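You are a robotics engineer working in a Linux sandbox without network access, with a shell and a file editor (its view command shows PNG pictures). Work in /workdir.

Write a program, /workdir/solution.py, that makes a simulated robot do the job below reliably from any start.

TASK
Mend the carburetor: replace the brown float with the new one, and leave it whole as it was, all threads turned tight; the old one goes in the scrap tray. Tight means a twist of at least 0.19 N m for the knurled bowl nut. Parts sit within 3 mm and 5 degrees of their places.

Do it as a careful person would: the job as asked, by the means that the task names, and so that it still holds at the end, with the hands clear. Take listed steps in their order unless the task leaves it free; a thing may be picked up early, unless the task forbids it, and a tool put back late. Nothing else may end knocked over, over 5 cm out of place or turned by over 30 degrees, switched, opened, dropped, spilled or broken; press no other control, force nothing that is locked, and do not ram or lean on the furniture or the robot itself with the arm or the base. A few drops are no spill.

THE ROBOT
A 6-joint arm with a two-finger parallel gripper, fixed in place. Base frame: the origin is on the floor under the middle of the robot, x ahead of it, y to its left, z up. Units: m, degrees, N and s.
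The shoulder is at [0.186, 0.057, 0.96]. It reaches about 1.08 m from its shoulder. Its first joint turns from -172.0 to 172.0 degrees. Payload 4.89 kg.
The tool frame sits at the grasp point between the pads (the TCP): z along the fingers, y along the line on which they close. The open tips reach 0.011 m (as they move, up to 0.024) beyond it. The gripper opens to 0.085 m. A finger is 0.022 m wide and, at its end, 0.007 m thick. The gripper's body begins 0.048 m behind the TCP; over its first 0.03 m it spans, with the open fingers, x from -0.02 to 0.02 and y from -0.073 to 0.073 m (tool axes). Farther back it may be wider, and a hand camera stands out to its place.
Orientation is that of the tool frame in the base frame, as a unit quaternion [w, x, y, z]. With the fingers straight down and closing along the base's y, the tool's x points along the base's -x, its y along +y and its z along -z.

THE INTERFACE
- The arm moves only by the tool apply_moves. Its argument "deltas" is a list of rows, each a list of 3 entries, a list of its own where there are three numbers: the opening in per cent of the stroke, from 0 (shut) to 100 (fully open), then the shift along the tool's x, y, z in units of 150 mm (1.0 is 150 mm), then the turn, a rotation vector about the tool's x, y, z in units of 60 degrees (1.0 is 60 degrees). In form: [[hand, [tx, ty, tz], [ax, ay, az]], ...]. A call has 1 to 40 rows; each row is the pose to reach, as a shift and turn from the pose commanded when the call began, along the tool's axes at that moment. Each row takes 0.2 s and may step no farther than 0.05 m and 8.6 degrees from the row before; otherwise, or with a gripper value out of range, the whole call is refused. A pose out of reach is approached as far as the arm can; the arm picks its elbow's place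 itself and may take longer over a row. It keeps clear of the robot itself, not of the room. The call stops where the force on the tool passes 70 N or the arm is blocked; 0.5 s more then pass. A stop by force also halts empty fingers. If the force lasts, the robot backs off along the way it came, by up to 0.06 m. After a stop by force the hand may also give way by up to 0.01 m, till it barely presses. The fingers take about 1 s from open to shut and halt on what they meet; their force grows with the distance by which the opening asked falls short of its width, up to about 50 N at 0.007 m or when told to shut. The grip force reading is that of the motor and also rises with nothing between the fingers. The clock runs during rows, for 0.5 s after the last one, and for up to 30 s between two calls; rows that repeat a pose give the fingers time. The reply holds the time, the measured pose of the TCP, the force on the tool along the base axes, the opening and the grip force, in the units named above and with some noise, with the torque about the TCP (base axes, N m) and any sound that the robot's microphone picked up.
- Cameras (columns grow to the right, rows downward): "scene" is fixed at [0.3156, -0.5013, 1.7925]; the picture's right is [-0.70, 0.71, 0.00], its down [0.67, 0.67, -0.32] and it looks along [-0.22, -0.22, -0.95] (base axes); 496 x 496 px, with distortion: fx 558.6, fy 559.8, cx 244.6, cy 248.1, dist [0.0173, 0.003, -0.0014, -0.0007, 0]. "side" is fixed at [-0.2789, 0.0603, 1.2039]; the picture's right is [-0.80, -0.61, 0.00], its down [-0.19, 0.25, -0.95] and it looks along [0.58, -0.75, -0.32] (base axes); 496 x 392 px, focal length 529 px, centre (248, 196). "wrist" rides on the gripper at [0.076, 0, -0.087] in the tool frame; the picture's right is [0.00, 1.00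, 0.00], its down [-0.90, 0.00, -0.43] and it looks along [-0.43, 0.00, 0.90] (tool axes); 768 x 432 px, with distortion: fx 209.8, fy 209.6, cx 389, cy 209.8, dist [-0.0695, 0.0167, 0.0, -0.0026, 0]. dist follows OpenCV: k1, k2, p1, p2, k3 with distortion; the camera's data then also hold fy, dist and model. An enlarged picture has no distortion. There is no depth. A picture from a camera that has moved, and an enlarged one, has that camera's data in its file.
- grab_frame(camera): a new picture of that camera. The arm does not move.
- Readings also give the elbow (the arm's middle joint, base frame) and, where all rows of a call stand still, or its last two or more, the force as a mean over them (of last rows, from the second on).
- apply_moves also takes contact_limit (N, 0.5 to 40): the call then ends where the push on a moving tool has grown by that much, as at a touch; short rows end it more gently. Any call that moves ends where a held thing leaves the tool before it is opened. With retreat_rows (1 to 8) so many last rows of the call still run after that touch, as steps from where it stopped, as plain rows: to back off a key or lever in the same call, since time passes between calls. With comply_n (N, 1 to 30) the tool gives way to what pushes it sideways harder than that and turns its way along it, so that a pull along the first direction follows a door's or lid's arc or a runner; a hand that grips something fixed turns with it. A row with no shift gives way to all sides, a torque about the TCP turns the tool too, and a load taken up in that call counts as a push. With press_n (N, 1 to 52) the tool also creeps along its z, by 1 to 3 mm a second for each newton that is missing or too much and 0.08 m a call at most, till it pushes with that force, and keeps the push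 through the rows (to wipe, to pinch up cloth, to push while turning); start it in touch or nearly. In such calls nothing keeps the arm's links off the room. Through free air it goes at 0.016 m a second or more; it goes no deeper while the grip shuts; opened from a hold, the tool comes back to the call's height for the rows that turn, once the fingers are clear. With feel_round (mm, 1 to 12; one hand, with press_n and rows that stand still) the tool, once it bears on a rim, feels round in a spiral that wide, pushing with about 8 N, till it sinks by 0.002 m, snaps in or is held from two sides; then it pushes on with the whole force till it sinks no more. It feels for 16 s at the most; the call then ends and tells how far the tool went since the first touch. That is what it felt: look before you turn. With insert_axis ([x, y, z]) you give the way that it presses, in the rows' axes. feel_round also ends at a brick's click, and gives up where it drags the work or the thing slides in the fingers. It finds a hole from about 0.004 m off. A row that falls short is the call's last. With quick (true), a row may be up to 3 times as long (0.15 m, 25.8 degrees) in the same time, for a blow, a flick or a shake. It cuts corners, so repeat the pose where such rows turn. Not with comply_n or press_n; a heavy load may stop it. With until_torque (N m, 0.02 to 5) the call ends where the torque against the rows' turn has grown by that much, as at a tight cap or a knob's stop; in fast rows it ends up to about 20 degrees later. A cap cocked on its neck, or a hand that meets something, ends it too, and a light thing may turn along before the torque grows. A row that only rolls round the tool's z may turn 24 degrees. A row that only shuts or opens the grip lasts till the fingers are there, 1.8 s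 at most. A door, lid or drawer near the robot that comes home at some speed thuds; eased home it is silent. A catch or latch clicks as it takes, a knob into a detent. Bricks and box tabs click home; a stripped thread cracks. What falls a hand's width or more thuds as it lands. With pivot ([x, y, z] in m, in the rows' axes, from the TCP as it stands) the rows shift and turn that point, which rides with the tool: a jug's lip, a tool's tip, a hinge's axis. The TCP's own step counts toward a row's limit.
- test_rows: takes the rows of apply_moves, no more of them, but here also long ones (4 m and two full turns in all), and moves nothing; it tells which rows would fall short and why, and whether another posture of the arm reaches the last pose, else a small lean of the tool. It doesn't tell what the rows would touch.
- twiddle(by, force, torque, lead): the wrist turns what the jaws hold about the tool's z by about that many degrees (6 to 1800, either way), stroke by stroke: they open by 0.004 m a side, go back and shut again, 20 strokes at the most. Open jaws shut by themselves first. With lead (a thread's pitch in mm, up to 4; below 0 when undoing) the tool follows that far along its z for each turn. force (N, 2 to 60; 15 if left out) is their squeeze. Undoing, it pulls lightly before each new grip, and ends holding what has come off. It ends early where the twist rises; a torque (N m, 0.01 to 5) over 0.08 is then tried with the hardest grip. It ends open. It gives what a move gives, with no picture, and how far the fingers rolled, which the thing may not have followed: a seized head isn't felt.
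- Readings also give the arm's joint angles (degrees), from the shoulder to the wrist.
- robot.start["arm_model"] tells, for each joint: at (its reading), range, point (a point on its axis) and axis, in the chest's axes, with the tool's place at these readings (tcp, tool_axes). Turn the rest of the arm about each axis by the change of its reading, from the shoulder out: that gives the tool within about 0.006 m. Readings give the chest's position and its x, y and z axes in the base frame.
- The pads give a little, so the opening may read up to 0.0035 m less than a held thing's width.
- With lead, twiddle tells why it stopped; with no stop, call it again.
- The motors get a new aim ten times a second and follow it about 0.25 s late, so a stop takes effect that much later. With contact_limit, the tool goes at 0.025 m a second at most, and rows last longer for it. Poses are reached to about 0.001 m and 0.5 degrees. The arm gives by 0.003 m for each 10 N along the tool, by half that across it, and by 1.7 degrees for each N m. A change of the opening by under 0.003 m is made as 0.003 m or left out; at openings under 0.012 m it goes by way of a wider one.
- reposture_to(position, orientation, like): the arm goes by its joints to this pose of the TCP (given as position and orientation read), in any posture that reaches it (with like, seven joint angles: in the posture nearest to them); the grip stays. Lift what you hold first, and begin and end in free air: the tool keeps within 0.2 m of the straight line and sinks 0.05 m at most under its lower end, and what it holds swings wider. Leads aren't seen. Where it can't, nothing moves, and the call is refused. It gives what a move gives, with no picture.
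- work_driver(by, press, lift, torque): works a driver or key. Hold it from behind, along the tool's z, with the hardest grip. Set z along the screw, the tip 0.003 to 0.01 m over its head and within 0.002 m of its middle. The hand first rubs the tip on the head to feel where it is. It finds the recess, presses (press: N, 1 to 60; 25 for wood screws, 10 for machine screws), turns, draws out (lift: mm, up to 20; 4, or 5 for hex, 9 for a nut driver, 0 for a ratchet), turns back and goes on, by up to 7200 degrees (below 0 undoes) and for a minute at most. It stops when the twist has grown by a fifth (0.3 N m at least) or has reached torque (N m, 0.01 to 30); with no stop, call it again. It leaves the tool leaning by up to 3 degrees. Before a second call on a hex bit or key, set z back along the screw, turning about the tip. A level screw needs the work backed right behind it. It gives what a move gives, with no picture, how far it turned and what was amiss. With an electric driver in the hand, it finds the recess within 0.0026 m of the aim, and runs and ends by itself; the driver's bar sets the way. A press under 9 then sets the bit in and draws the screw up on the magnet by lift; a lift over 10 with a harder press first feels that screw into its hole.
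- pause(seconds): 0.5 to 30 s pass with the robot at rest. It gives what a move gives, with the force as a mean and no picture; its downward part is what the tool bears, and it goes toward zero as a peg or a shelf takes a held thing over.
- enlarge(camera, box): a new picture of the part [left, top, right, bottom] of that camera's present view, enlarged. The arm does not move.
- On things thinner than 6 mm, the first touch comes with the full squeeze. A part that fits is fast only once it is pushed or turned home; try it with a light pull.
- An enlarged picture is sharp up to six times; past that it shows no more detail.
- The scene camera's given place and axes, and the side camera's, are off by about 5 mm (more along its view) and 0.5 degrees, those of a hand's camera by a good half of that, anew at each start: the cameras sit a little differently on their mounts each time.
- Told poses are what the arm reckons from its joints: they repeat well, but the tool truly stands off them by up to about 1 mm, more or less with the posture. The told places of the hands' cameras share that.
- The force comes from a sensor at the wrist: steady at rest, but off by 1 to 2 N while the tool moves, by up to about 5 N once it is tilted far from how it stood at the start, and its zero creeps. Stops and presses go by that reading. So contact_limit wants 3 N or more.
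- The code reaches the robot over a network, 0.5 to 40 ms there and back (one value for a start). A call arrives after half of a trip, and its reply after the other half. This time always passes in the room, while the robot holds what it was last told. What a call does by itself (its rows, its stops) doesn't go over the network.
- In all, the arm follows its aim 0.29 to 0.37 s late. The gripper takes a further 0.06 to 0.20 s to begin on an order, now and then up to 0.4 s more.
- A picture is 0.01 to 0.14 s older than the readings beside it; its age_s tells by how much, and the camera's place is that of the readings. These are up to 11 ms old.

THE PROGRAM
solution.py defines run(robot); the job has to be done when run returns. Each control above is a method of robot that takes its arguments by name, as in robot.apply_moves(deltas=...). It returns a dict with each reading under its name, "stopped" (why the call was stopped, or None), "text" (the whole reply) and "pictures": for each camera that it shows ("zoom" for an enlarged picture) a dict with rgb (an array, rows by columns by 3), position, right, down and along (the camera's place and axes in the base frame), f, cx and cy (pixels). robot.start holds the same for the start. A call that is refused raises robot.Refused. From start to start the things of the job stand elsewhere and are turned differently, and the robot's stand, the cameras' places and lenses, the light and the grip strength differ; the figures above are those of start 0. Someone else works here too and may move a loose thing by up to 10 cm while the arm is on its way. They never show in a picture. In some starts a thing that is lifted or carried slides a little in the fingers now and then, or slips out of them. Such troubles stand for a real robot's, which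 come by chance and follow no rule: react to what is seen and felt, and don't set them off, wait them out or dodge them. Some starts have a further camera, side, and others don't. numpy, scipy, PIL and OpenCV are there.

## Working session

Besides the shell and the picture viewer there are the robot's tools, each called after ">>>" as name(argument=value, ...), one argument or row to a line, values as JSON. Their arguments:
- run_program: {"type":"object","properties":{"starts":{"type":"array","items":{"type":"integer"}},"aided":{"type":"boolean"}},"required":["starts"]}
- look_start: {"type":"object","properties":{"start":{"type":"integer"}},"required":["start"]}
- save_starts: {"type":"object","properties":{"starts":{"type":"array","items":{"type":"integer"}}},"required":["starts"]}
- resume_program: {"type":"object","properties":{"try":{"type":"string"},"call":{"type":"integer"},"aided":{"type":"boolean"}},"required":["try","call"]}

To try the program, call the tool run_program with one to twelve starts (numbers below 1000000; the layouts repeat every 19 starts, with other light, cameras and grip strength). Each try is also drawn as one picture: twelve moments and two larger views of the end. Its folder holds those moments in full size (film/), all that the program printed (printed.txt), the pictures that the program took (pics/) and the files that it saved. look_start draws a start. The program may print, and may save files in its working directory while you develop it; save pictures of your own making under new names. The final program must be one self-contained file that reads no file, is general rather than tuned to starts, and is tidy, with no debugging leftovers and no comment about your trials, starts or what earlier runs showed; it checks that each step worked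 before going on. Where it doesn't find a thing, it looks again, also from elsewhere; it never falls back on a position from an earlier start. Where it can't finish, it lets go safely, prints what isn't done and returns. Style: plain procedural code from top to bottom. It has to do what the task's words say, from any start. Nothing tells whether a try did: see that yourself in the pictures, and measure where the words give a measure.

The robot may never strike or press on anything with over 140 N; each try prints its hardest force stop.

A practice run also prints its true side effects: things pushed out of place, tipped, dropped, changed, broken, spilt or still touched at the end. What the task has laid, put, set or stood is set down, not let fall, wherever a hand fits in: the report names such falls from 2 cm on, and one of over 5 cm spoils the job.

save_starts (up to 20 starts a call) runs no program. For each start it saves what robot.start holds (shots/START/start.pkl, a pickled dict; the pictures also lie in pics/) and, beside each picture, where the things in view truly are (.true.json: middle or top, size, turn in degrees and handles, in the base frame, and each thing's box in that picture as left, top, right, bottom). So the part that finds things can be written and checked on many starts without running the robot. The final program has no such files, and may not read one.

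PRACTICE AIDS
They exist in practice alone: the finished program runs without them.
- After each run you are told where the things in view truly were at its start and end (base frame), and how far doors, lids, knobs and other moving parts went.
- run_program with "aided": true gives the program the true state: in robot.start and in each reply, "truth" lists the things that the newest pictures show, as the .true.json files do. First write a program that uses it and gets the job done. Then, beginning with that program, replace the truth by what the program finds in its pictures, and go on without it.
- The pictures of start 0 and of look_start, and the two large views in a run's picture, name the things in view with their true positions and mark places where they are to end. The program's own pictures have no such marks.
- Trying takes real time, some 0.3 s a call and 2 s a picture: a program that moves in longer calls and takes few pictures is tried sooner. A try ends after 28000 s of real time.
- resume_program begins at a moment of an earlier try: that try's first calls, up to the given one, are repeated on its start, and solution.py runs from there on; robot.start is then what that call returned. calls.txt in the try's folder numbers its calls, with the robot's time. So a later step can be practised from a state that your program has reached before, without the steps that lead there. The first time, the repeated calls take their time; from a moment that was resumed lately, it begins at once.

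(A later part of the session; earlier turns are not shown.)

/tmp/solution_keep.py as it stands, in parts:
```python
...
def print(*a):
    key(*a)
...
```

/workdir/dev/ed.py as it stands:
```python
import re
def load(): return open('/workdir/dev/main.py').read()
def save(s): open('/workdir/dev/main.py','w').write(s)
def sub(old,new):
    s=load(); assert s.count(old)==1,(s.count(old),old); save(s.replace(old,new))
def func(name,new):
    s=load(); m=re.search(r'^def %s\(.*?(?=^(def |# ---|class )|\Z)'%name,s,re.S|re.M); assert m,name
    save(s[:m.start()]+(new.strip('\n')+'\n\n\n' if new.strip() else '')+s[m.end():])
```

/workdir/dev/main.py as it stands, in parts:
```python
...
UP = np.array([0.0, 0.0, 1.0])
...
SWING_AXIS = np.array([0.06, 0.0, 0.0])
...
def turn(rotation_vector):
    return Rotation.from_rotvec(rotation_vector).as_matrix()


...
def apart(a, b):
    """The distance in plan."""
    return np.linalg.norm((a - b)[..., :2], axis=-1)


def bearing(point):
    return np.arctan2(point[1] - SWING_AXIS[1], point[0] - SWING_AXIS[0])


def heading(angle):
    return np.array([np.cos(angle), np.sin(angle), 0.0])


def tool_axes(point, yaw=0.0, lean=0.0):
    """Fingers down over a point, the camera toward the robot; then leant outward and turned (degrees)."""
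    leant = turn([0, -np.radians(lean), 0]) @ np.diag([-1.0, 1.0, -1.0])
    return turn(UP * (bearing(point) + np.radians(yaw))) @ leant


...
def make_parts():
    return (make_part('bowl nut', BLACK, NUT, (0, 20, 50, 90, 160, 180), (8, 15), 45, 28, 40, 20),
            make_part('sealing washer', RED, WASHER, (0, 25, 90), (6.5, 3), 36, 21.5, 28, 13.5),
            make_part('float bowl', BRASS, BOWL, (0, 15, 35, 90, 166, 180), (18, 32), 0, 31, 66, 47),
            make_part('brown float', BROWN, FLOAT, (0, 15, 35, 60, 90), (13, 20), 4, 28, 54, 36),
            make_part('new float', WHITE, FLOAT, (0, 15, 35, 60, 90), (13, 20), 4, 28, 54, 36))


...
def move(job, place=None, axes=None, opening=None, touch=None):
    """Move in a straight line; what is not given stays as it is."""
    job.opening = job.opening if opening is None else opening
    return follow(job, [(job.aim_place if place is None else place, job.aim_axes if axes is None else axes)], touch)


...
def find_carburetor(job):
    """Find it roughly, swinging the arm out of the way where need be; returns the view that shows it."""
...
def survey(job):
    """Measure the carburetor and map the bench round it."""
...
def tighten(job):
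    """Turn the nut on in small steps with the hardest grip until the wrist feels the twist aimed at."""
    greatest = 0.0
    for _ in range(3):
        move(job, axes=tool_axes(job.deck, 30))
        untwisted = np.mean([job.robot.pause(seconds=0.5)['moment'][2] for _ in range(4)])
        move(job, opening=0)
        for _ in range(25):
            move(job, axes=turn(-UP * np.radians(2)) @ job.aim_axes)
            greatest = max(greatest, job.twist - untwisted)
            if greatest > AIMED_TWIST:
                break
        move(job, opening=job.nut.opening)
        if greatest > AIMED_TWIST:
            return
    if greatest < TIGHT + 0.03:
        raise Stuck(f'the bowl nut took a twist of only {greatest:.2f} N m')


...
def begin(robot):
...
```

```bash
cd /workdir; cat > solution.py <<'E'
import numpy as np
def run(robot):
    hand = 40 / 85 * 100
    def yaw():
        return [t for t in robot.grab_frame(camera='wrist').get('truth', []) if 'knurled' in t['name'] and 'centre' in t][0]['yaw']
    def go(deg, n, **kw):
        return robot.apply_moves(deltas=[[0, [0, 0, 0], [0, 0, deg * (k + 1) / n / 60]] for k in range(n)], **kw)
    robot.apply_moves(deltas=[[hand, [0, 0, 0], [0, 0, 0]]] * 2)
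    zero = np.mean([robot.pause(seconds=0.5)['moment'][2] for _ in range(8)])
    r = robot.apply_moves(deltas=[[0, [0, 0, 0], [0, 0, 0]]] * 2)
    print('zero', zero, 'shut', r['moment'], r['finger_gap'], r['gripper_force'], yaw())
    for limit in (0.12, 0.16, 0.19, 0.22, 0.26, 0.30):
        y = yaw()
        go(-(-75 - y), 20)
        for _ in range(3): robot.pause(seconds=3)
        r = go(75, 40, until_torque=limit)
        print('limit', limit, 'stop at', yaw(), r['stopped'], round(r['moment'][2] - zero, 2))
    for rep in range(2):
        y = yaw()
        go(-(-85 - y), 20)
        out = []
        for k in range(32):
            r = go(2, 1)
            out.append('%.2f@%d' % (r['moment'][2] - zero, yaw()))
        print('on ', ' '.join(out))
        out = []
        for k in range(26):
            r = go(-2, 1)
            out.append('%.2f@%d' % (r['moment'][2] - zero, yaw()))
        print('off', ' '.join(out))
E
```

```text
(no output)
```

>>> resume_program(
  try="041_start621",
  call=323,
  aided=true,
)

```text
start 621: the program ran to its end; ended at 952 s after 289 calls; force stops 0; side effects: cb nut is still touched; picture: runs/046_start621/film.png
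truly, at the start (base frame, m): new float middle [0.703, 0.015, 0.75], turned -138.0 degrees; float bowl middle [0.825, -0.17, 0.826], turned -90.0 degrees; knurled bowl nut middle [0.825, -0.17, 0.854], turned -90.0 degrees; scrap tray top [0.825, 0.09, 0.744], turned -90.0 degrees; scrap tray middle [0.825, 0.09, 0.755], turned -90.0 degrees; tall flange nut middle [0.781, 0.211, 0.754], turned -90.0 degrees
truly, at the end (base frame, m): float bowl middle [0.824, -0.17, 0.826], turned -91.0 degrees; red sealing washer middle [0.825, -0.17, 0.845], turned -76.0 degrees; knurled bowl nut middle [0.825, -0.17, 0.854], turned -97.0 degrees; brown float middle [0.826, 0.09, 0.754], turned -70.0 degrees; scrap tray top [0.825, 0.09, 0.744], turned -90.0 degrees; carburetor parts board middle [0.815, -0.365, 0.752], turned -90.0 degrees; scrap tray middle [0.825, 0.09, 0.755], turned -90.0 degrees; carburetor leaflet middle [1.117, -0.281, 0.873], turned -93.0 degrees; bearing cup middle [0.847, 0.211, 0.761], turned -90.0 degrees; tall flange nut middle [0.781, 0.211, 0.754], turned -90.0 degrees
zero 0.01 shut [0.16, -0.23, 0.01] 0.0246 42.8 -126.0
limit 0.12 stop at -98.0 stopped in row 12: the torque grew by the amount asked; the commanded pose is now the measured one -0.1
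limit 0.16 stop at -110.0 stopped in row 21: the torque grew by the amount asked; the commanded pose is now the measured one -0.13
limit 0.19 stop at -104.0 stopped in row 17: the torque grew by the amount asked; the commanded pose is now the measured one -0.11
limit 0.22 stop at -109.0 stopped in row 19: the torque grew by the amount asked; the commanded pose is now the measured one -0.09
limit 0.26 stop at -120.0 stopped in row 25: the torque grew by the amount asked; the commanded pose is now the measured one -0.14
limit 0.3 stop at -123.0 stopped in row 27: the torque grew by the amount asked; the commanded pose is now the measured one -0.05
on  0.07@-87 0.11@-89 0.09@-91 0.09@-93 0.13@-95 0.12@-97 0.11@-99 0.14@-101 0.11@-103 0.17@-105 0.16@-107 0.17@-109 0.19@-111 0.19@-113 0.23@-115 0.25@-117 0.24@-118 0.20@-120 0.27@-122 0.31@-124 0.30@-125 0.35@-127 0.34@-129 0.40@-130 0.34@-132 0.39@-133 0.48@-134 0.44@-135 0.36@-136 0.41@-136 0.36@-136 0.35@-137
off -0.15@-137 -0.10@-136 -0.12@-136 0.04@-136 -0.05@-136 -0.11@-136 -0.24@-136 -0.32@-135 -0.33@-135 -0.28@-133 -0.23@-131 -0.23@-129 -0.29@-127 -0.20@-125 -0.24@-123 -0.18@-121 -0.18@-119 -0.19@-117 -0.19@-115 -0.14@-113 -0.13@-111 -0.08@-109 -0.08@-107 -0.05@-105 -0.05@-103 -0.05@-101
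on  0.09@-86 0.06@-88 0.06@-90 0.10@-92 0.11@-94 0.11@-96 0.13@-98 0.10@-100 0.13@-101 0.14@-103 0.15@-105 0.13@-107 0.21@-109 0.19@-111 0.20@-112 0.22@-114 0.26@-116 0.25@-117 0.31@-119 0.23@-120 0.27@-122 0.34@-124 0.36@-125 0.35@-127 0.34@-129 0.37@-130 0.38@-132 0.36@-133 0.40@-134 0.43@-136 0.44@-136 0.38@-136
off -0.06@-136 -0.08@-136 -0.07@-136 -0.13@-136 -0.24@-136 -0.32@-135 -0.28@-134 -0.30@-133 -0.34@-131 -0.26@-129 -0.22@-127 -0.18@-125 -0.25@-123 -0.22@-121 -0.14@-119 -0.18@-117 -0.13@-115 -0.12@-113 -0.12@-111 -0.11@-109 -0.05@-107 -0.08@-105 -0.11@-103 -0.05@-101 -0.07@-99 -0.04@-97
```

```bash
cd /workdir; python - <<'E'
import sys; sys.path.insert(0,'dev')
from ed import *
sub("""        move(job, opening=0)
        for _ in range(25):
            move(job, axes=turn(-UP * np.radians(2)) @ job.aim_axes)
            greatest = max(greatest, job.twist - untwisted)
""","""        move(job, opening=0)
        twists = [0.0, 0.0]
        for _ in range(25):
            move(job, axes=turn(-UP * np.radians(2)) @ job.aim_axes)
            twists.append(job.twist - untwisted)
            greatest = max(greatest, np.mean(twists[-3:]))
""")
sub('''until the wrist feels the twist aimed at."""''','''until three in a row take the twist aimed at."""''')
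E
grep -n -A22 "^def tighten" dev/main.py; (cat dev/main.py; cat <<'E'


_tighten = tighten
def tighten(job):
    seen = []
    real = job.robot
    class Tap:
        def __getattr__(self, name):
            def call(**kw):
                r = getattr(real, name)(**kw)
                if name in ('apply_moves', 'pause'): seen.append(r['moment'][2])
                if r.get('gripper_force', 0) > 30: Tap.grip = r['gripper_force']
                return r
            return call
    job.robot = Tap()
    _tighten(job)
    job.robot = real
    print('twists', seen, 'grip', Tap.grip)
E
) > solution.py
```

```text
1209:def tighten(job):
1210-    """Turn the nut on in small steps with the hardest grip until three in a row take the twist aimed at."""
1211-    greatest = 0.0
1212-    for _ in range(3):
1213-        move(job, axes=tool_axes(job.deck, 30))
1214-        untwisted = np.mean([job.robot.pause(seconds=0.5)['moment'][2] for _ in range(4)])
1215-        move(job, opening=0)
1216-        twists = [0.0, 0.0]
1217-        for _ in range(25):
1218-            move(job, axes=turn(-UP * np.radians(2)) @ job.aim_axes)
1219-            twists.append(job.twist - untwisted)
1220-            greatest = max(greatest, np.mean(twists[-3:]))
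1221-            if greatest > AIMED_TWIST:
1222-                break
1223-        move(job, opening=job.nut.opening)
1224-        if greatest > AIMED_TWIST:
1225-            return
1226-    if greatest < TIGHT + 0.03:
1227-        raise Stuck(f'the bowl nut took a twist of only {greatest:.2f} N m')
1228-
1229-
1230-def withdraw(job):
1231-    """Set down what is still held, and take the open hand away from the work."""
```

>>> run_program(
  starts=[1000,1001,1002,1003,1004,1005,1006,1007,1008,1009,1010,1011],
)

```text
start 1000: the program ran to its end; ended at 718 s after 336 calls; force stops 0; side effects: none; picture: runs/047_start1000/film.png
truly, at the start (base frame, m): new float middle [0.797, 0.079, 0.75], turned 134.0 degrees; float bowl middle [0.775, -0.07, 0.826], turned -90.0 degrees; knurled bowl nut middle [0.775, -0.07, 0.854], turned -90.0 degrees; scrap tray top [0.775, 0.19, 0.744], turned -90.0 degrees; carburetor parts board middle [0.765, -0.265, 0.752], turned -90.0 degrees; blue-topped workpiece middle [0.34, -0.325, 0.75], turned 180.0 degrees
truly, at the end (base frame, m): new float middle [0.775, -0.07, 0.822], turned 78.0 degrees; float bowl middle [0.775, -0.07, 0.826], turned -89.0 degrees; red sealing washer middle [0.775, -0.07, 0.845], turned -85.0 degrees; knurled bowl nut middle [0.775, -0.07, 0.854], turned -138.0 degrees; brown float middle [0.776, 0.188, 0.754], turned -70.0 degrees; scrap tray top [0.775, 0.19, 0.744], turned -90.0 degrees; carburetor parts board middle [0.765, -0.265, 0.752], turned -90.0 degrees; scrap tray middle [0.775, 0.19, 0.755], turned -90.0 degrees; carburetor leaflet middle [1.016, -0.095, 0.873], turned -85.0 degrees
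twists [-0.01, -0.01, 0.0, -0.01, -0.01, 0.04, 0.26, 0.18, 0.26, 0.24, 0.16, 0.16, 0.14, 0.12, 0.07, 0.06, 0.13, 0.21, 0.25, 0.34, 0.3, 0.0] grip 48.9
The carburetor is mended.

start 1001: the program ran to its end; ended at 707 s after 320 calls; force stops 0; side effects: none; picture: runs/047_start1001/film.png
truly, at the start (base frame, m): new float middle [0.703, 0.015, 0.75], turned -138.0 degrees; float bowl middle [0.825, -0.17, 0.826], turned -90.0 degrees; knurled bowl nut middle [0.825, -0.17, 0.854], turned -90.0 degrees; scrap tray top [0.825, 0.09, 0.744], turned -90.0 degrees; scrap tray middle [0.825, 0.09, 0.755], turned -90.0 degrees; tall flange nut middle [0.781, 0.211, 0.754], turned -90.0 degrees
truly, at the end (base frame, m): new float middle [0.825, -0.17, 0.822], turned -152.0 degrees; float bowl middle [0.824, -0.17, 0.826], turned -90.0 degrees; red sealing washer middle [0.825, -0.171, 0.845], turned -80.0 degrees; knurled bowl nut middle [0.825, -0.17, 0.854], turned -141.0 degrees; brown float middle [0.825, 0.088, 0.754], turned -70.0 degrees; scrap tray top [0.825, 0.09, 0.744], turned -90.0 degrees; carburetor parts board middle [0.815, -0.365, 0.752], turned -90.0 degrees; scrap tray middle [0.825, 0.09, 0.755], turned -90.0 degrees
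twists [0.01, 0.01, 0.0, 0.01, 0.01, 0.0, 0.13, 0.15, 0.1, 0.09, 0.12, 0.14, 0.21, 0.23, 0.25, 0.27, 0.28, 0.28, 0.34, 0.38, -0.01] grip 40.5
The carburetor is mended.

start 1002: the program ran to its end; ended at 4 s after 45 calls; force stops 0; side effects: none; picture: runs/047_start1002/film.png
truly, at the start (base frame, m): new float middle [0.123, -0.948, 0.75], turned 90.0 degrees; float bowl middle [-0.02, -0.875, 0.826], turned 180.0 degrees; knurled bowl nut middle [-0.02, -0.875, 0.854], turned 180.0 degrees; scrap tray top [0.24, -0.875, 0.744], turned 180.0 degrees
truly, at the end (base frame, m): new float middle [0.123, -0.948, 0.75], turned 90.0 degrees; float bowl middle [-0.02, -0.875, 0.826], turned 180.0 degrees; knurled bowl nut middle [-0.02, -0.875, 0.854], turned 180.0 degrees; scrap tray top [0.24, -0.875, 0.744], turned 180.0 degrees
Stopped: the wrist camera does not see the carburetor. Not done: open the carburetor, scrap the brown float, fit the new float, close the carburetor, tighten the bowl nut.

start 1003: the program ran to its end; ended at 695 s after 336 calls; force stops 0; side effects: none; picture: runs/047_start1003/film.png
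truly, at the start (base frame, m): new float middle [0.698, -0.113, 0.75], turned 98.0 degrees; float bowl middle [0.825, -0.17, 0.826], turned -90.0 degrees; knurled bowl nut middle [0.825, -0.17, 0.854], turned -90.0 degrees; scrap tray top [0.762, 0.022, 0.744], turned 65.0 degrees; scrap tray middle [0.762, 0.022, 0.755], turned 65.0 degrees; tall flange nut middle [0.781, 0.211, 0.754], turned -90.0 degrees; tall flange nut middle [0.781, 0.267, 0.754], turned -90.0 degrees
truly, at the end (base frame, m): new float middle [0.825, -0.17, 0.822], turned 95.0 degrees; float bowl middle [0.826, -0.17, 0.826], turned -91.0 degrees; red sealing washer middle [0.825, -0.17, 0.845], turned -80.0 degrees; knurled bowl nut middle [0.825, -0.17, 0.854], turned -141.0 degrees; brown float middle [0.762, 0.022, 0.754], turned -73.0 degrees; scrap tray top [0.762, 0.022, 0.744], turned 65.0 degrees; scrap tray middle [0.762, 0.022, 0.755], turned 65.0 degrees; carburetor parts board middle [0.815, -0.365, 0.752], turned -90.0 degrees
The sealing washer slipped out of the fingers.
twists [0.01, 0.0, 0.01, 0.01, 0.02, 0.04, 0.15, 0.19, 0.12, 0.11, 0.12, 0.17, 0.2, 0.23, 0.32, 0.24, 0.31, 0.26, 0.32, 0.38, 0.01] grip 39.0
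The carburetor is mended.

start 1004: the program ran to its end; ended at 727 s after 334 calls; force stops 0; side effects: none; picture: runs/047_start1004/film.png
truly, at the start (base frame, m): new float middle [0.716, -0.087, 0.75], turned 142.0 degrees; float bowl middle [0.825, -0.17, 0.826], turned -90.0 degrees; knurled bowl nut middle [0.825, -0.17, 0.854], turned -90.0 degrees; scrap tray top [0.825, 0.09, 0.744], turned -90.0 degrees; blue-topped workpiece middle [0.39, -0.425, 0.75], turned 180.0 degrees; short parallel middle [0.365, -0.52, 0.748], turned 180.0 degrees; short parallel middle [0.415, -0.52, 0.748], turned 180.0 degrees; strap clamp middle [0.393, -0.595, 0.745], turned 180.0 degrees
truly, at the end (base frame, m): new float middle [0.826, -0.17, 0.822], turned 150.0 degrees; float bowl middle [0.826, -0.17, 0.826], turned -90.0 degrees; red sealing washer middle [0.825, -0.17, 0.845], turned -118.0 degrees; knurled bowl nut middle [0.825, -0.17, 0.854], turned -141.0 degrees; brown float middle [0.826, 0.092, 0.754], turned -71.0 degrees; scrap tray top [0.825, 0.09, 0.744], turned -90.0 degrees; carburetor parts board middle [0.815, -0.365, 0.752], turned -90.0 degrees; scrap tray middle [0.825, 0.09, 0.755], turned -90.0 degrees; carburetor leaflet middle [1.11, -0.21, 0.873], turned -78.0 degrees
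twists [-0.01, -0.01, -0.01, -0.01, -0.02, 0.0, 0.26, 0.22, 0.23, 0.26, 0.19, 0.15, 0.16, 0.11, 0.11, 0.12, 0.19, 0.36, 0.43, -0.01] grip 44.3
The carburetor is mended.

start 1005: the program ran to its end; ended at 710 s after 322 calls; force stops 0; side effects: none; picture: runs/047_start1005/film.png
truly, at the start (base frame, m): new float middle [0.835, 0.029, 0.75], turned 64.0 degrees; float bowl middle [0.875, -0.12, 0.826], turned -90.0 degrees; knurled bowl nut middle [0.875, -0.12, 0.854], turned -90.0 degrees; scrap tray top [0.875, 0.14, 0.744], turned -90.0 degrees
truly, at the end (base frame, m): new float middle [0.875, -0.119, 0.822], turned 8.0 degrees; float bowl middle [0.875, -0.12, 0.826], turned -90.0 degrees; red sealing washer middle [0.875, -0.12, 0.845], turned -86.0 degrees; knurled bowl nut middle [0.875, -0.12, 0.854], turned -140.0 degrees; brown float middle [0.875, 0.141, 0.754], turned -71.0 degrees; scrap tray top [0.875, 0.14, 0.744], turned -90.0 degrees; carburetor parts board middle [0.865, -0.315, 0.752], turned -90.0 degrees; scrap tray middle [0.875, 0.14, 0.755], turned -90.0 degrees; carburetor leaflet middle [1.141, -0.134, 0.873], turned -74.0 degrees
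twists [0.0, 0.01, 0.0, 0.0, 0.0, 0.0, 0.19, 0.24, 0.21, 0.13, 0.15, 0.14, 0.09, 0.04, 0.12, 0.17, 0.26, 0.3, 0.31, 0.25, 0.35, 0.01] grip 47.9
The carburetor is mended.

start 1006: the program ran to its end; ended at 662 s after 310 calls; force stops 0; side effects: none; picture: runs/047_start1006/film.png
truly, at the start (base frame, m): new float middle [0.861, 0.04, 0.75], turned 153.0 degrees; float bowl middle [0.875, -0.07, 0.826], turned -90.0 degrees; knurled bowl nut middle [0.875, -0.07, 0.854], turned -90.0 degrees; scrap tray top [0.758, 0.082, 0.744], turned -97.0 degrees; scrap tray middle [0.758, 0.082, 0.755], turned -97.0 degrees
truly, at the end (base frame, m): new float middle [0.875, -0.07, 0.822], turned -170.0 degrees; float bowl middle [0.875, -0.069, 0.826], turned -89.0 degrees; red sealing washer middle [0.875, -0.07, 0.845], turned -88.0 degrees; knurled bowl nut middle [0.875, -0.07, 0.854], turned -138.0 degrees; brown float middle [0.759, 0.083, 0.754], turned -78.0 degrees; scrap tray top [0.758, 0.082, 0.744], turned -97.0 degrees; scrap tray middle [0.758, 0.082, 0.755], turned -97.0 degrees; carburetor parts board middle [0.865, -0.265, 0.752], turned -90.0 degrees
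The bowl nut slipped out of the fingers.
twists [0.01, 0.01, 0.01, 0.01, 0.01, 0.02, 0.3, 0.28, 0.34, 0.32, 0.02] grip 45.3
The carburetor is mended.

start 1007: the program ran to its end; ended at 729 s after 500 calls; force stops 0; side effects: none; picture: runs/047_start1007/film.png
truly, at the start (base frame, m): new float middle [0.015, -0.598, 0.75], turned 4.0 degrees; float bowl middle [-0.02, -0.725, 0.826], turned -180.0 degrees; knurled bowl nut middle [-0.02, -0.725, 0.854], turned -180.0 degrees; scrap tray top [0.142, -0.739, 0.744], turned 57.0 degrees; tall flange nut middle [0.361, -0.681, 0.754], turned -180.0 degrees; tall flange nut middle [0.417, -0.681, 0.754], turned -180.0 degrees; tall flange nut middle [0.473, -0.681, 0.754], turned -180.0 degrees; tall flange nut middle [0.529, -0.681, 0.754], turned -180.0 degrees; joint parts board middle [0.445, -0.715, 0.747], turned -180.0 degrees; bearing cup middle [0.361, -0.747, 0.761], turned -180.0 degrees
truly, at the end (base frame, m): new float middle [-0.02, -0.725, 0.822], turned 2.0 degrees; float bowl middle [-0.02, -0.725, 0.826], turned 180.0 degrees; red sealing washer middle [-0.02, -0.725, 0.845], turned -180.0 degrees; knurled bowl nut middle [-0.02, -0.725, 0.854], turned 128.0 degrees; brown float middle [0.14, -0.737, 0.754], turned -153.0 degrees; scrap tray top [0.142, -0.739, 0.744], turned 57.0 degrees; scrap tray middle [0.142, -0.739, 0.755], turned 57.0 degrees; tall flange nut middle [0.361, -0.681, 0.754], turned -180.0 degrees; bearing cup middle [0.361, -0.747, 0.761], turned -180.0 degrees; carburetor parts board middle [-0.215, -0.715, 0.752], turned -180.0 degrees; tall flange nut middle [0.417, -0.681, 0.754], turned -180.0 degrees; bearing cup middle [0.417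, -0.747, 0.761], turned -180.0 degrees; carburetor leaflet middle [0.116, -1.034, 0.873], turned 165.0 degrees
twists [-0.02, -0.01, -0.01, -0.02, -0.02, -0.03, 0.21, 0.19, 0.15, 0.2, 0.2, 0.18, 0.14, 0.12, 0.12, 0.05, 0.06, 0.12, 0.16, 0.19, 0.33, 0.32, 0.29, -0.01] grip 42.5
The carburetor is mended.

start 1008: the program ran to its end; ended at 697 s after 374 calls; force stops 0; side effects: none; picture: runs/047_start1008/film.png
truly, at the start (base frame, m): new float middle [0.998, -0.123, 0.75], turned 71.0 degrees; float bowl middle [0.925, -0.07, 0.826], turned -90.0 degrees; knurled bowl nut middle [0.925, -0.07, 0.854], turned -90.0 degrees; scrap tray top [0.807, -0.032, 0.744], turned 122.0 degrees; blue-topped workpiece middle [0.49, -0.325, 0.75], turned 180.0 degrees; short parallel middle [0.515, -0.42, 0.748], turned 180.0 degrees; short parallel middle [0.465, -0.42, 0.748], turned 180.0 degrees
truly, at the end (base frame, m): new float middle [0.925, -0.07, 0.822], turned 74.0 degrees; float bowl middle [0.925, -0.07, 0.826], turned -90.0 degrees; red sealing washer middle [0.925, -0.071, 0.845], turned -89.0 degrees; knurled bowl nut middle [0.925, -0.07, 0.854], turned -138.0 degrees; brown float middle [0.805, -0.035, 0.754], turned -88.0 degrees; scrap tray top [0.807, -0.032, 0.744], turned 122.0 degrees; scrap tray middle [0.807, -0.032, 0.755], turned 122.0 degrees; carburetor parts board middle [0.915, -0.265, 0.752], turned -90.0 degrees; carburetor leaflet middle [1.174, -0.123, 0.873], turned -81.0 degrees
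twists [0.02, 0.02, 0.01, 0.02, 0.01, 0.01, 0.18, 0.23, 0.17, 0.18, 0.24, 0.15, 0.16, 0.16, 0.07, 0.14, 0.19, 0.25, 0.24, 0.29, 0.36, 0.31, -0.01] grip 35.6
The carburetor is mended.

start 1009: the program ran to its end; ended at 783 s after 378 calls; force stops 0; side effects: none; picture: runs/047_start1009/film.png
truly, at the start (base frame, m): new float middle [0.9, -0.073, 0.75], turned 72.0 degrees; float bowl middle [0.875, -0.22, 0.826], turned -90.0 degrees; knurled bowl nut middle [0.875, -0.22, 0.854], turned -90.0 degrees; scrap tray top [0.754, -0.083, 0.744], turned 31.0 degrees; blue-topped workpiece middle [0.44, -0.475, 0.75], turned 180.0 degrees; short parallel middle [0.415, -0.57, 0.748], turned 180.0 degrees; short parallel middle [0.465, -0.57, 0.748], turned 180.0 degrees; strap clamp middle [0.443, -0.645, 0.745], turned 180.0 degrees
truly, at the end (base frame, m): new float middle [0.875, -0.219, 0.822], turned 61.0 degrees; float bowl middle [0.875, -0.22, 0.826], turned -100.0 degrees; red sealing washer middle [0.874, -0.22, 0.845], turned -86.0 degrees; knurled bowl nut middle [0.875, -0.22, 0.854], turned -154.0 degrees; brown float middle [0.753, -0.082, 0.754], turned -112.0 degrees; scrap tray top [0.754, -0.083, 0.744], turned 31.0 degrees; scrap tray middle [0.754, -0.083, 0.755], turned 31.0 degrees; carburetor parts board middle [0.865, -0.415, 0.752], turned -90.0 degrees; carburetor leaflet middle [1.146, -0.266, 0.873], turned -99.0 degrees
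The float bowl slipped out of the fingers.
The float bowl slipped out of the fingers.
twists [-0.02, -0.02, -0.02, -0.02, -0.01, 0.05, 0.17, 0.24, 0.22, 0.21, 0.28, 0.18, 0.2, 0.2, 0.13, 0.18, 0.11, 0.13, 0.07, 0.11, 0.14, 0.26, 0.27, 0.25, 0.33, -0.02] grip 37.2
The carburetor is mended.

start 1010: the program ran to its end; ended at 727 s after 338 calls; force stops 0; side effects: none; picture: runs/047_start1010/film.png
truly, at the start (base frame, m): new float middle [0.883, -0.028, 0.75], turned -57.0 degrees; float bowl middle [0.775, -0.07, 0.826], turned -90.0 degrees; red sealing washer middle [0.775, -0.07, 0.845], turned -90.0 degrees; knurled bowl nut middle [0.775, -0.07, 0.854], turned -90.0 degrees; scrap tray top [0.775, 0.19, 0.744], turned -90.0 degrees; scrap tray middle [0.775, 0.19, 0.755], turned -90.0 degrees
truly, at the end (base frame, m): new float middle [0.774, -0.07, 0.822], turned -47.0 degrees; float bowl middle [0.775, -0.07, 0.826], turned -90.0 degrees; red sealing washer middle [0.775, -0.07, 0.845], turned -90.0 degrees; knurled bowl nut middle [0.775, -0.07, 0.854], turned -141.0 degrees; brown float middle [0.776, 0.188, 0.754], turned -70.0 degrees; scrap tray top [0.775, 0.19, 0.744], turned -90.0 degrees; carburetor parts board middle [0.765, -0.265, 0.752], turned -90.0 degrees; scrap tray middle [0.775, 0.19, 0.755], turned -90.0 degrees
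The bowl nut slipped out of the fingers.
twists [0.01, 0.0, 0.01, 0.0, 0.0, 0.01, 0.21, 0.28, 0.26, 0.29, 0.23, 0.18, 0.18, 0.16, 0.12, 0.08, 0.07, 0.18, 0.23, 0.26, 0.32, 0.32, 0.37, 0.0] grip 41.4
The carburetor is mended.

start 1011: the program ran to its end; ended at 684 s after 327 calls; force stops 0; side effects: none; picture: runs/047_start1011/film.png
truly, at the start (base frame, m): new float middle [0.669, 0.035, 0.75], turned -4.0 degrees; float bowl middle [0.775, -0.17, 0.826], turned -90.0 degrees; red sealing washer middle [0.775, -0.17, 0.845], turned -90.0 degrees; knurled bowl nut middle [0.775, -0.17, 0.854], turned -90.0 degrees; scrap tray top [0.775, 0.09, 0.744], turned -90.0 degrees; scrap tray middle [0.775, 0.09, 0.755], turned -90.0 degrees; tall flange nut middle [0.731, 0.211, 0.754], turned -90.0 degrees; bearing cup middle [0.797, 0.211, 0.761], turned -90.0 degrees; tall flange nut middle [0.731, 0.267, 0.754], turned -90.0 degrees
truly, at the end (base frame, m): new float middle [0.775, -0.169, 0.822], turned -21.0 degrees; float bowl middle [0.775, -0.171, 0.826], turned -90.0 degrees; red sealing washer middle [0.774, -0.17, 0.845], turned -72.0 degrees; knurled bowl nut middle [0.775, -0.17, 0.854], turned -154.0 degrees; brown float middle [0.774, 0.092, 0.754], turned -68.0 degrees; scrap tray top [0.775, 0.09, 0.744], turned -90.0 degrees; carburetor parts board middle [0.765, -0.365, 0.752], turned -90.0 degrees; scrap tray middle [0.775, 0.09, 0.755], turned -90.0 degrees; carburetor leaflet middle [1.004, -0.106, 0.873], turned -101.0 degrees
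twists [0.0, 0.0, 0.0, 0.0, 0.0, 0.03, 0.18, 0.26, 0.21, 0.29, 0.23, 0.17, 0.18, 0.19, 0.19, 0.17, 0.14, 0.05, 0.15, 0.18, 0.25, 0.28, 0.26, 0.34, 0.25, 0.38, -0.03] grip 37.9
The carburetor is mended.
```

```bash
cd /workdir; awk '{print $4}' runs/047_start1002/calls.txt | uniq -c | tr '\n' ' '; (cat dev/main.py; cat <<'E'


def run(robot):
    job = begin(robot)
    job.nut = make_parts()[0]
    print(robot.start['position'], robot.start['joint angles'], np.degrees(bearing(job.place)), apart(job.place, SWING_AXIS))
    real = job.robot
    class Tap:
        def __getattr__(self, name):
            def call(**kw):
                r = getattr(real, name)(**kw)
                if name == 'test_rows' and Tap.n < 5:
                    Tap.n += 1
                    print(len(kw['deltas']), r['text'][:700])
                return r
            return call
    Tap.n = 0
    job.robot = Tap()
    try:
        survey(job)
        print('surveyed', job.deck)
    except (Stuck, robot.Refused) as trouble:
        print('Stopped', trouble, job.deck)
E
) > solution.py
```

```text
      1 grab_frame       1 enlarge      21 test_rows       1 apply_moves      21 test_rows 
```

>>> run_program(
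  starts=[1002],
  aided=true,
)

```text
start 1002: the program ran to its end; ended at 2 s after 23 calls; force stops 0; side effects: none; picture: runs/048_start1002/film.png
truly, at the start (base frame, m): new float middle [0.123, -0.948, 0.75], turned 90.0 degrees; float bowl middle [-0.02, -0.875, 0.826], turned 180.0 degrees; knurled bowl nut middle [-0.02, -0.875, 0.854], turned 180.0 degrees; scrap tray top [0.24, -0.875, 0.744], turned 180.0 degrees
truly, at the end (base frame, m): new float middle [0.123, -0.948, 0.75], turned 90.0 degrees; float bowl middle [-0.02, -0.875, 0.826], turned 180.0 degrees; knurled bowl nut middle [-0.02, -0.875, 0.854], turned 180.0 degrees; scrap tray top [0.24, -0.875, 0.744], turned 180.0 degrees
[-0.2199, -0.3194, 1.2275] [67.2, -72.2, 0.0, 57.7, -14.5, 90.0, 67.2] -131.22907625963214 0.42468855647403553
29 would fall short: row 1, 2, 3, 4, 5, 6, 7, 8, 9, 10, 11, 12, 13, 14, 15, 16, 17, 18, 19, 20, 21, 22, 23, 24, 25, 26, 27, 28, 29 (row 1: the arm would meet the robot's body; short by 0.007 m and 1.0 degrees; another posture of the arm reaches the last pose)
29 would fall short: row 1, 2, 3, 4, 5, 6, 7, 8, 9, 10, 11, 12, 13, 14, 15, 16, 17, 18, 19, 20, 21, 22, 23, 24, 25, 26, 27, 28, 29 (row 1: the arm would meet the robot's body; short by 0.017 m and 1.0 degrees; another posture of the arm reaches the last pose)
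29 would fall short: row 7, 8, 9, 10, 11, 12, 13, 14, 15, 16, 17, 18, 19, 20, 21, 22, 23, 24, 25, 26, 27, 28, 29 (row 7: joint 3 at its end (1 is at the shoulder); short by 0.01 m and 1.0 degrees; another posture of the arm reaches the last pose)
29 would fall short: row 1, 2, 3, 4, 5, 6, 7, 8, 9, 10, 11, 12, 13, 14, 15, 16, 17, 18, 19, 20, 21, 22, 23, 24, 25, 26, 27, 28, 29 (row 1: the arm would meet the robot's body; short by 0.01 m and 1.0 degrees; another posture of the arm reaches the last pose)
29 would fall short: row 1, 2, 3, 4, 5, 6, 7, 8, 9, 10, 11, 12, 13, 14, 15, 16, 17, 18, 19, 20, 21, 22, 23, 24, 25, 26, 27, 28, 29 (row 1: the arm would meet the robot's body; short by 0.019 m and 1.0 degrees; another posture of the arm reaches the last pose)
Stopped the wrist camera does not see the carburetor [-0.02652304 -0.87197021  0.80677221]
```

View /workdir/runs/047_start1002/film.png

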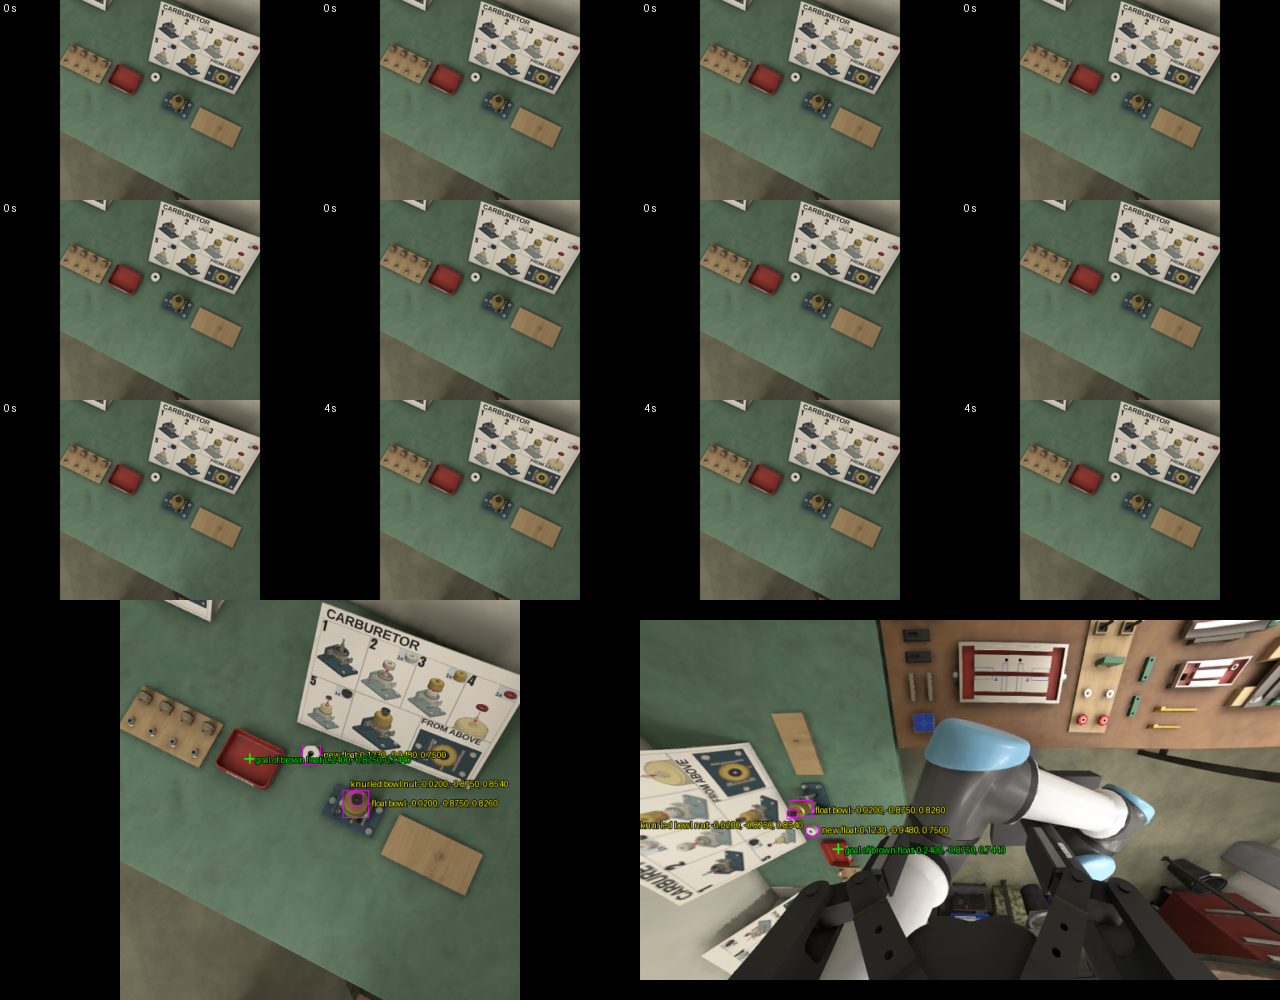

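```bash
cd /workdir; cat > /tmp/lst.py <<'E'
import pickle,glob,numpy as np,os
rows=[]
for d in glob.glob('shots/*/start.pkl'):
    n=int(d.split('/')[1])
    s=pickle.load(open(d,'rb'))
    p=np.array(s['position']); 
    r=np.hypot(p[0]-0.06,p[1]); b=np.degrees(np.arctan2(p[1],p[0]-0.06))
    rows.append([n,n%19,r,b,p[2],*s['joint angles'],s['elbow'][2],*s['orientation']])
a=np.array(rows); np.set_printoptions(precision=2,suppress=True,linewidth=200)
print(len(a)); print(a.min(0)); print(a.max(0))
for x in a:
    if abs(x[5]-x[3])>30 or abs(x[10]-90)>2 or x[8]<0 or abs(x[9]-90)>45: print(x)
E
python /tmp/lst.py; python - <<'E'
import pickle
s=pickle.load(open('/workdir/shots/209/start.pkl','rb'))
print(s['arm_model']); print(s['joint angles'], s['elbow'], s['position'])
E
(cat dev/main.py; cat <<'E'


def run(robot):
    job = begin(robot)
    job.nut = make_parts()[0]
    print(robot.start['elbow'])
    find_carburetor(job)
    outward = heading(bearing(job.deck))
    for back, up in ((0.1, 0.222), (0.2, 0.35), (0.3, 0.45), (0.4, 0.5)):
        place = job.deck - back * outward + UP * up
        x, y, z, w = Rotation.from_matrix(tool_axes(place)).as_quat()
        b = float(np.degrees(bearing(place)))
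        try:
            r = robot.reposture_to(position=place.tolist(), orientation=[w, x, y, z], like=[b - 10, 30, 0, 70, 100, 90, -10])
            print(back, r['text'])
            break
        except robot.Refused as e:
            print(back, 'refused', e)
E
) > solution.py
```

```text
79
[   0.      0.      0.39 -127.99    1.02 -137.5   -16.4     0.      2.2    59.7    89.8  -137.5     1.19   -0.     -0.      1.     -0.  ]
[489.    18.     0.81  41.05   1.15  22.9   57.3    0.   111.4  105.6   90.2   23.1    1.39   0.     0.     1.     0.  ]
{'at': [-133.04, 57.3, 0.0, 2.23, 59.66, 89.98, -133.03], 'range': [[-170.0, 170.0], [-95.0, 112.0], [0.0, 0.0], [2.0, 164.0], [-66.0, 273.0], [-170.0, 170.0], [-175.0, 175.0]], 'point': [[0.06, 0.0, 0.0], [0.1609, -0.0942, 0.0], [0.1609, -0.0942, 0.0], [-0.179, -0.2662, 0.2296], [-0.4096, -0.5131, 0.4284], [-0.3168, -0.5998, 0.4284], [-0.3852, -0.673, 0.3286]], 'axis': [[0.0, 0.0, 1.0], [0.7308, -0.6826, 0.0], [0.0, 0.0, 0.0], [0.7308, -0.6826, 0.0], [-0.7308, 0.6826, 0.0], [0.6826, 0.7308, -0.0022], [-0.0012, -0.0018, -1.0]], 'slides': [False, False, False, False, False, False, False], 'tcp': [-0.3854, -0.6733, 0.1865], 'tool_axes': [[-1.0, 0.0003, 0.0012], [0.0003, 1.0, -0.0018], [-0.0012, -0.0018, -1.0]]}
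[-133.0, 57.3, 0.0, 2.2, 59.7, 90.0, -133.0] [-0.1788, -0.2659, 1.1902] [-0.3853, -0.6734, 1.1466]
```

>>> run_program(
  starts=[1002],
  aided=true,
)

```text
start 1002: the program ran to its end; ended at 2 s after 6 calls; force stops 0; side effects: none; picture: runs/049_start1002/film.png
truly, at the start (base frame, m): new float middle [0.123, -0.948, 0.75], turned 90.0 degrees; float bowl middle [-0.02, -0.875, 0.826], turned 180.0 degrees; knurled bowl nut middle [-0.02, -0.875, 0.854], turned 180.0 degrees; scrap tray top [0.24, -0.875, 0.744], turned 180.0 degrees
truly, at the end (base frame, m): new float middle [0.123, -0.948, 0.75], turned 90.0 degrees; float bowl middle [-0.02, -0.875, 0.826], turned 180.0 degrees; knurled bowl nut middle [-0.02, -0.875, 0.854], turned 180.0 degrees; scrap tray top [0.24, -0.875, 0.744], turned 180.0 degrees
[-0.103, -0.37, 1.0901]
0.1 refused it found no way there; nothing moved
0.2 refused it found no way there; nothing moved
0.3 refused it found no way there; nothing moved
0.4 refused it found no way there; nothing moved
```

>>> save_starts(
  starts=[1002,1900,1906,1907,1914,1919,1925,1926,1933,1938,1944,1945,1952,1957,1963,1964,1971,1976,1982,1983],
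)

```text
shots/1002: start.pkl, pics/000_scene.true.json, pics/000_wrist.true.json, pics/000_side.true.json
shots/1900: start.pkl, pics/000_scene.true.json, pics/000_wrist.true.json, pics/000_side.true.json
shots/1906: start.pkl, pics/000_scene.true.json, pics/000_wrist.true.json, pics/000_side.true.json
shots/1907: start.pkl, pics/000_scene.true.json, pics/000_wrist.true.json, pics/000_side.true.json
shots/1914: start.pkl, pics/000_scene.true.json, pics/000_wrist.true.json, pics/000_side.true.json
shots/1919: start.pkl, pics/000_scene.true.json, pics/000_wrist.true.json, pics/000_side.true.json
shots/1925: start.pkl, pics/000_scene.true.json, pics/000_wrist.true.json, pics/000_side.true.json
shots/1926: start.pkl, pics/000_scene.true.json, pics/000_wrist.true.json, pics/000_side.true.json
shots/1933: start.pkl, pics/000_scene.true.json, pics/000_wrist.true.json, pics/000_side.true.json
shots/1938: start.pkl, pics/000_scene.true.json, pics/000_wrist.true.json, pics/000_side.true.json
shots/1944: start.pkl, pics/000_scene.true.json, pics/000_wrist.true.json, pics/000_side.true.json
shots/1945: start.pkl, pics/000_scene.true.json, pics/000_wrist.true.json, pics/000_side.true.json
shots/1952: start.pkl, pics/000_scene.true.json, pics/000_wrist.true.json, pics/000_side.true.json
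shots/1957: start.pkl, pics/000_scene.true.json, pics/000_wrist.true.json, pics/000_side.true.json
shots/1963: start.pkl, pics/000_scene.true.json, pics/000_wrist.true.json, pics/000_side.true.json
shots/1964: start.pkl, pics/000_scene.true.json, pics/000_wrist.true.json, pics/000_side.true.json
shots/1971: start.pkl, pics/000_scene.true.json, pics/000_wrist.true.json, pics/000_side.true.json
shots/1976: start.pkl, pics/000_scene.true.json, pics/000_wrist.true.json, pics/000_side.true.json
shots/1982: start.pkl, pics/000_scene.true.json, pics/000_wrist.true.json, pics/000_side.true.json
shots/1983: start.pkl, pics/000_scene.true.json, pics/000_wrist.true.json, pics/000_side.true.json
```

>>> save_starts(
  starts=[1990,1995,2001,2002,2009,2014,2020,2021,2028,2033,2039,2040,2047,2052,2058,2059,2066,2071,2077,2078],
)

```text
shots/1990: start.pkl, pics/000_scene.true.json, pics/000_wrist.true.json, pics/000_side.true.json
shots/1995: start.pkl, pics/000_scene.true.json, pics/000_wrist.true.json, pics/000_side.true.json
shots/2001: start.pkl, pics/000_scene.true.json, pics/000_wrist.true.json, pics/000_side.true.json
shots/2002: start.pkl, pics/000_scene.true.json, pics/000_wrist.true.json, pics/000_side.true.json
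shots/2009: start.pkl, pics/000_scene.true.json, pics/000_wrist.true.json, pics/000_side.true.json
shots/2014: start.pkl, pics/000_scene.true.json, pics/000_wrist.true.json, pics/000_side.true.json
shots/2020: start.pkl, pics/000_scene.true.json, pics/000_wrist.true.json, pics/000_side.true.json
shots/2021: start.pkl, pics/000_scene.true.json, pics/000_wrist.true.json, pics/000_side.true.json
shots/2028: start.pkl, pics/000_scene.true.json, pics/000_wrist.true.json, pics/000_side.true.json
shots/2033: start.pkl, pics/000_scene.true.json, pics/000_wrist.true.json, pics/000_side.true.json
shots/2039: start.pkl, pics/000_scene.true.json, pics/000_wrist.true.json, pics/000_side.true.json
shots/2040: start.pkl, pics/000_scene.true.json, pics/000_wrist.true.json, pics/000_side.true.json
shots/2047: start.pkl, pics/000_scene.true.json, pics/000_wrist.true.json, pics/000_side.true.json
shots/2052: start.pkl, pics/000_scene.true.json, pics/000_wrist.true.json, pics/000_side.true.json
shots/2058: start.pkl, pics/000_scene.true.json, pics/000_wrist.true.json, pics/000_side.true.json
shots/2059: start.pkl, pics/000_scene.true.json, pics/000_wrist.true.json, pics/000_side.true.json
shots/2066: start.pkl, pics/000_scene.true.json, pics/000_wrist.true.json, pics/000_side.true.json
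shots/2071: start.pkl, pics/000_scene.true.json, pics/000_wrist.true.json, pics/000_side.true.json
shots/2077: start.pkl, pics/000_scene.true.json, pics/000_wrist.true.json, pics/000_side.true.json
shots/2078: start.pkl, pics/000_scene.true.json, pics/000_wrist.true.json, pics/000_side.true.json
```

>>> save_starts(
  starts=[2085,2090,2096,2097,2104,2109,2115,2116,2123,2128,2134,2135,2142,2147,2153,2154,2161,2166,2172,2173],
)

```text
shots/2085: start.pkl, pics/000_scene.true.json, pics/000_wrist.true.json, pics/000_side.true.json
shots/2090: start.pkl, pics/000_scene.true.json, pics/000_wrist.true.json, pics/000_side.true.json
shots/2096: start.pkl, pics/000_scene.true.json, pics/000_wrist.true.json, pics/000_side.true.json
shots/2097: start.pkl, pics/000_scene.true.json, pics/000_wrist.true.json, pics/000_side.true.json
shots/2104: start.pkl, pics/000_scene.true.json, pics/000_wrist.true.json, pics/000_side.true.json
shots/2109: start.pkl, pics/000_scene.true.json, pics/000_wrist.true.json, pics/000_side.true.json
shots/2115: start.pkl, pics/000_scene.true.json, pics/000_wrist.true.json, pics/000_side.true.json
shots/2116: start.pkl, pics/000_scene.true.json, pics/000_wrist.true.json, pics/000_side.true.json
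shots/2123: start.pkl, pics/000_scene.true.json, pics/000_wrist.true.json, pics/000_side.true.json
shots/2128: start.pkl, pics/000_scene.true.json, pics/000_wrist.true.json, pics/000_side.true.json
shots/2134: start.pkl, pics/000_scene.true.json, pics/000_wrist.true.json, pics/000_side.true.json
shots/2135: start.pkl, pics/000_scene.true.json, pics/000_wrist.true.json, pics/000_side.true.json
shots/2142: start.pkl, pics/000_scene.true.json, pics/000_wrist.true.json, pics/000_side.true.json
shots/2147: start.pkl, pics/000_scene.true.json, pics/000_wrist.true.json, pics/000_side.true.json
shots/2153: start.pkl, pics/000_scene.true.json, pics/000_wrist.true.json, pics/000_side.true.json
shots/2154: start.pkl, pics/000_scene.true.json, pics/000_wrist.true.json, pics/000_side.true.json
shots/2161: start.pkl, pics/000_scene.true.json, pics/000_wrist.true.json, pics/000_side.true.json
shots/2166: start.pkl, pics/000_scene.true.json, pics/000_wrist.true.json, pics/000_side.true.json
shots/2172: start.pkl, pics/000_scene.true.json, pics/000_wrist.true.json, pics/000_side.true.json
shots/2173: start.pkl, pics/000_scene.true.json, pics/000_wrist.true.json, pics/000_side.true.json
```

>>> save_starts(
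  starts=[2180,2199,2218,2237,2256,2275,2294,2313,2332,2351,2370,2389,2408,2427,2446,2465,2484,2503,2522,2541],
)

```text
shots/2180: start.pkl, pics/000_scene.true.json, pics/000_wrist.true.json, pics/000_side.true.json
shots/2199: start.pkl, pics/000_scene.true.json, pics/000_wrist.true.json, pics/000_side.true.json
shots/2218: start.pkl, pics/000_scene.true.json, pics/000_wrist.true.json, pics/000_side.true.json
shots/2237: start.pkl, pics/000_scene.true.json, pics/000_wrist.true.json, pics/000_side.true.json
shots/2256: start.pkl, pics/000_scene.true.json, pics/000_wrist.true.json, pics/000_side.true.json
shots/2275: start.pkl, pics/000_scene.true.json, pics/000_wrist.true.json, pics/000_side.true.json
shots/2294: start.pkl, pics/000_scene.true.json, pics/000_wrist.true.json, pics/000_side.true.json
shots/2313: start.pkl, pics/000_scene.true.json, pics/000_wrist.true.json, pics/000_side.true.json
shots/2332: start.pkl, pics/000_scene.true.json, pics/000_wrist.true.json, pics/000_side.true.json
shots/2351: start.pkl, pics/000_scene.true.json, pics/000_wrist.true.json, pics/000_side.true.json
shots/2370: start.pkl, pics/000_scene.true.json, pics/000_wrist.true.json, pics/000_side.true.json
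shots/2389: start.pkl, pics/000_scene.true.json, pics/000_wrist.true.json, pics/000_side.true.json
shots/2408: start.pkl, pics/000_scene.true.json, pics/000_wrist.true.json, pics/000_side.true.json
shots/2427: start.pkl, pics/000_scene.true.json, pics/000_wrist.true.json, pics/000_side.true.json
shots/2446: start.pkl, pics/000_scene.true.json, pics/000_wrist.true.json, pics/000_side.true.json
shots/2465: start.pkl, pics/000_scene.true.json, pics/000_wrist.true.json, pics/000_side.true.json
shots/2484: start.pkl, pics/000_scene.true.json, pics/000_wrist.true.json, pics/000_side.true.json
shots/2503: start.pkl, pics/000_scene.true.json, pics/000_wrist.true.json, pics/000_side.true.json
shots/2522: start.pkl, pics/000_scene.true.json, pics/000_wrist.true.json, pics/000_side.true.json
shots/2541: start.pkl, pics/000_scene.true.json, pics/000_wrist.true.json, pics/000_side.true.json
```

>>> save_starts(
  starts=[1901,1902,1903,1904,1905,1908,1909,1910,1911,1912,1913,1915,1916,1917,1918,1920,1921,1922,1923,1924],
)

```text
shots/1901: start.pkl, pics/000_scene.true.json, pics/000_wrist.true.json, pics/000_side.true.json
shots/1902: start.pkl, pics/000_scene.true.json, pics/000_wrist.true.json, pics/000_side.true.json
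shots/1903: start.pkl, pics/000_scene.true.json, pics/000_wrist.true.json, pics/000_side.true.json
shots/1904: start.pkl, pics/000_scene.true.json, pics/000_wrist.true.json, pics/000_side.true.json
shots/1905: start.pkl, pics/000_scene.true.json, pics/000_wrist.true.json, pics/000_side.true.json
shots/1908: start.pkl, pics/000_scene.true.json, pics/000_wrist.true.json, pics/000_side.true.json
shots/1909: start.pkl, pics/000_scene.true.json, pics/000_wrist.true.json, pics/000_side.true.json
shots/1910: start.pkl, pics/000_scene.true.json, pics/000_wrist.true.json, pics/000_side.true.json
shots/1911: start.pkl, pics/000_scene.true.json, pics/000_wrist.true.json, pics/000_side.true.json
shots/1912: start.pkl, pics/000_scene.true.json, pics/000_wrist.true.json, pics/000_side.true.json
shots/1913: start.pkl, pics/000_scene.true.json, pics/000_wrist.true.json, pics/000_side.true.json
shots/1915: start.pkl, pics/000_scene.true.json, pics/000_wrist.true.json, pics/000_side.true.json
shots/1916: start.pkl, pics/000_scene.true.json, pics/000_wrist.true.json, pics/000_side.true.json
shots/1917: start.pkl, pics/000_scene.true.json, pics/000_wrist.true.json, pics/000_side.true.json
shots/1918: start.pkl, pics/000_scene.true.json, pics/000_wrist.true.json, pics/000_side.true.json
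shots/1920: start.pkl, pics/000_scene.true.json, pics/000_wrist.true.json, pics/000_side.true.json
shots/1921: start.pkl, pics/000_scene.true.json, pics/000_wrist.true.json, pics/000_side.true.json
shots/1922: start.pkl, pics/000_scene.true.json, pics/000_wrist.true.json, pics/000_side.true.json
shots/1923: start.pkl, pics/000_scene.true.json, pics/000_wrist.true.json, pics/000_side.true.json
shots/1924: start.pkl, pics/000_scene.true.json, pics/000_wrist.true.json, pics/000_side.true.json
```

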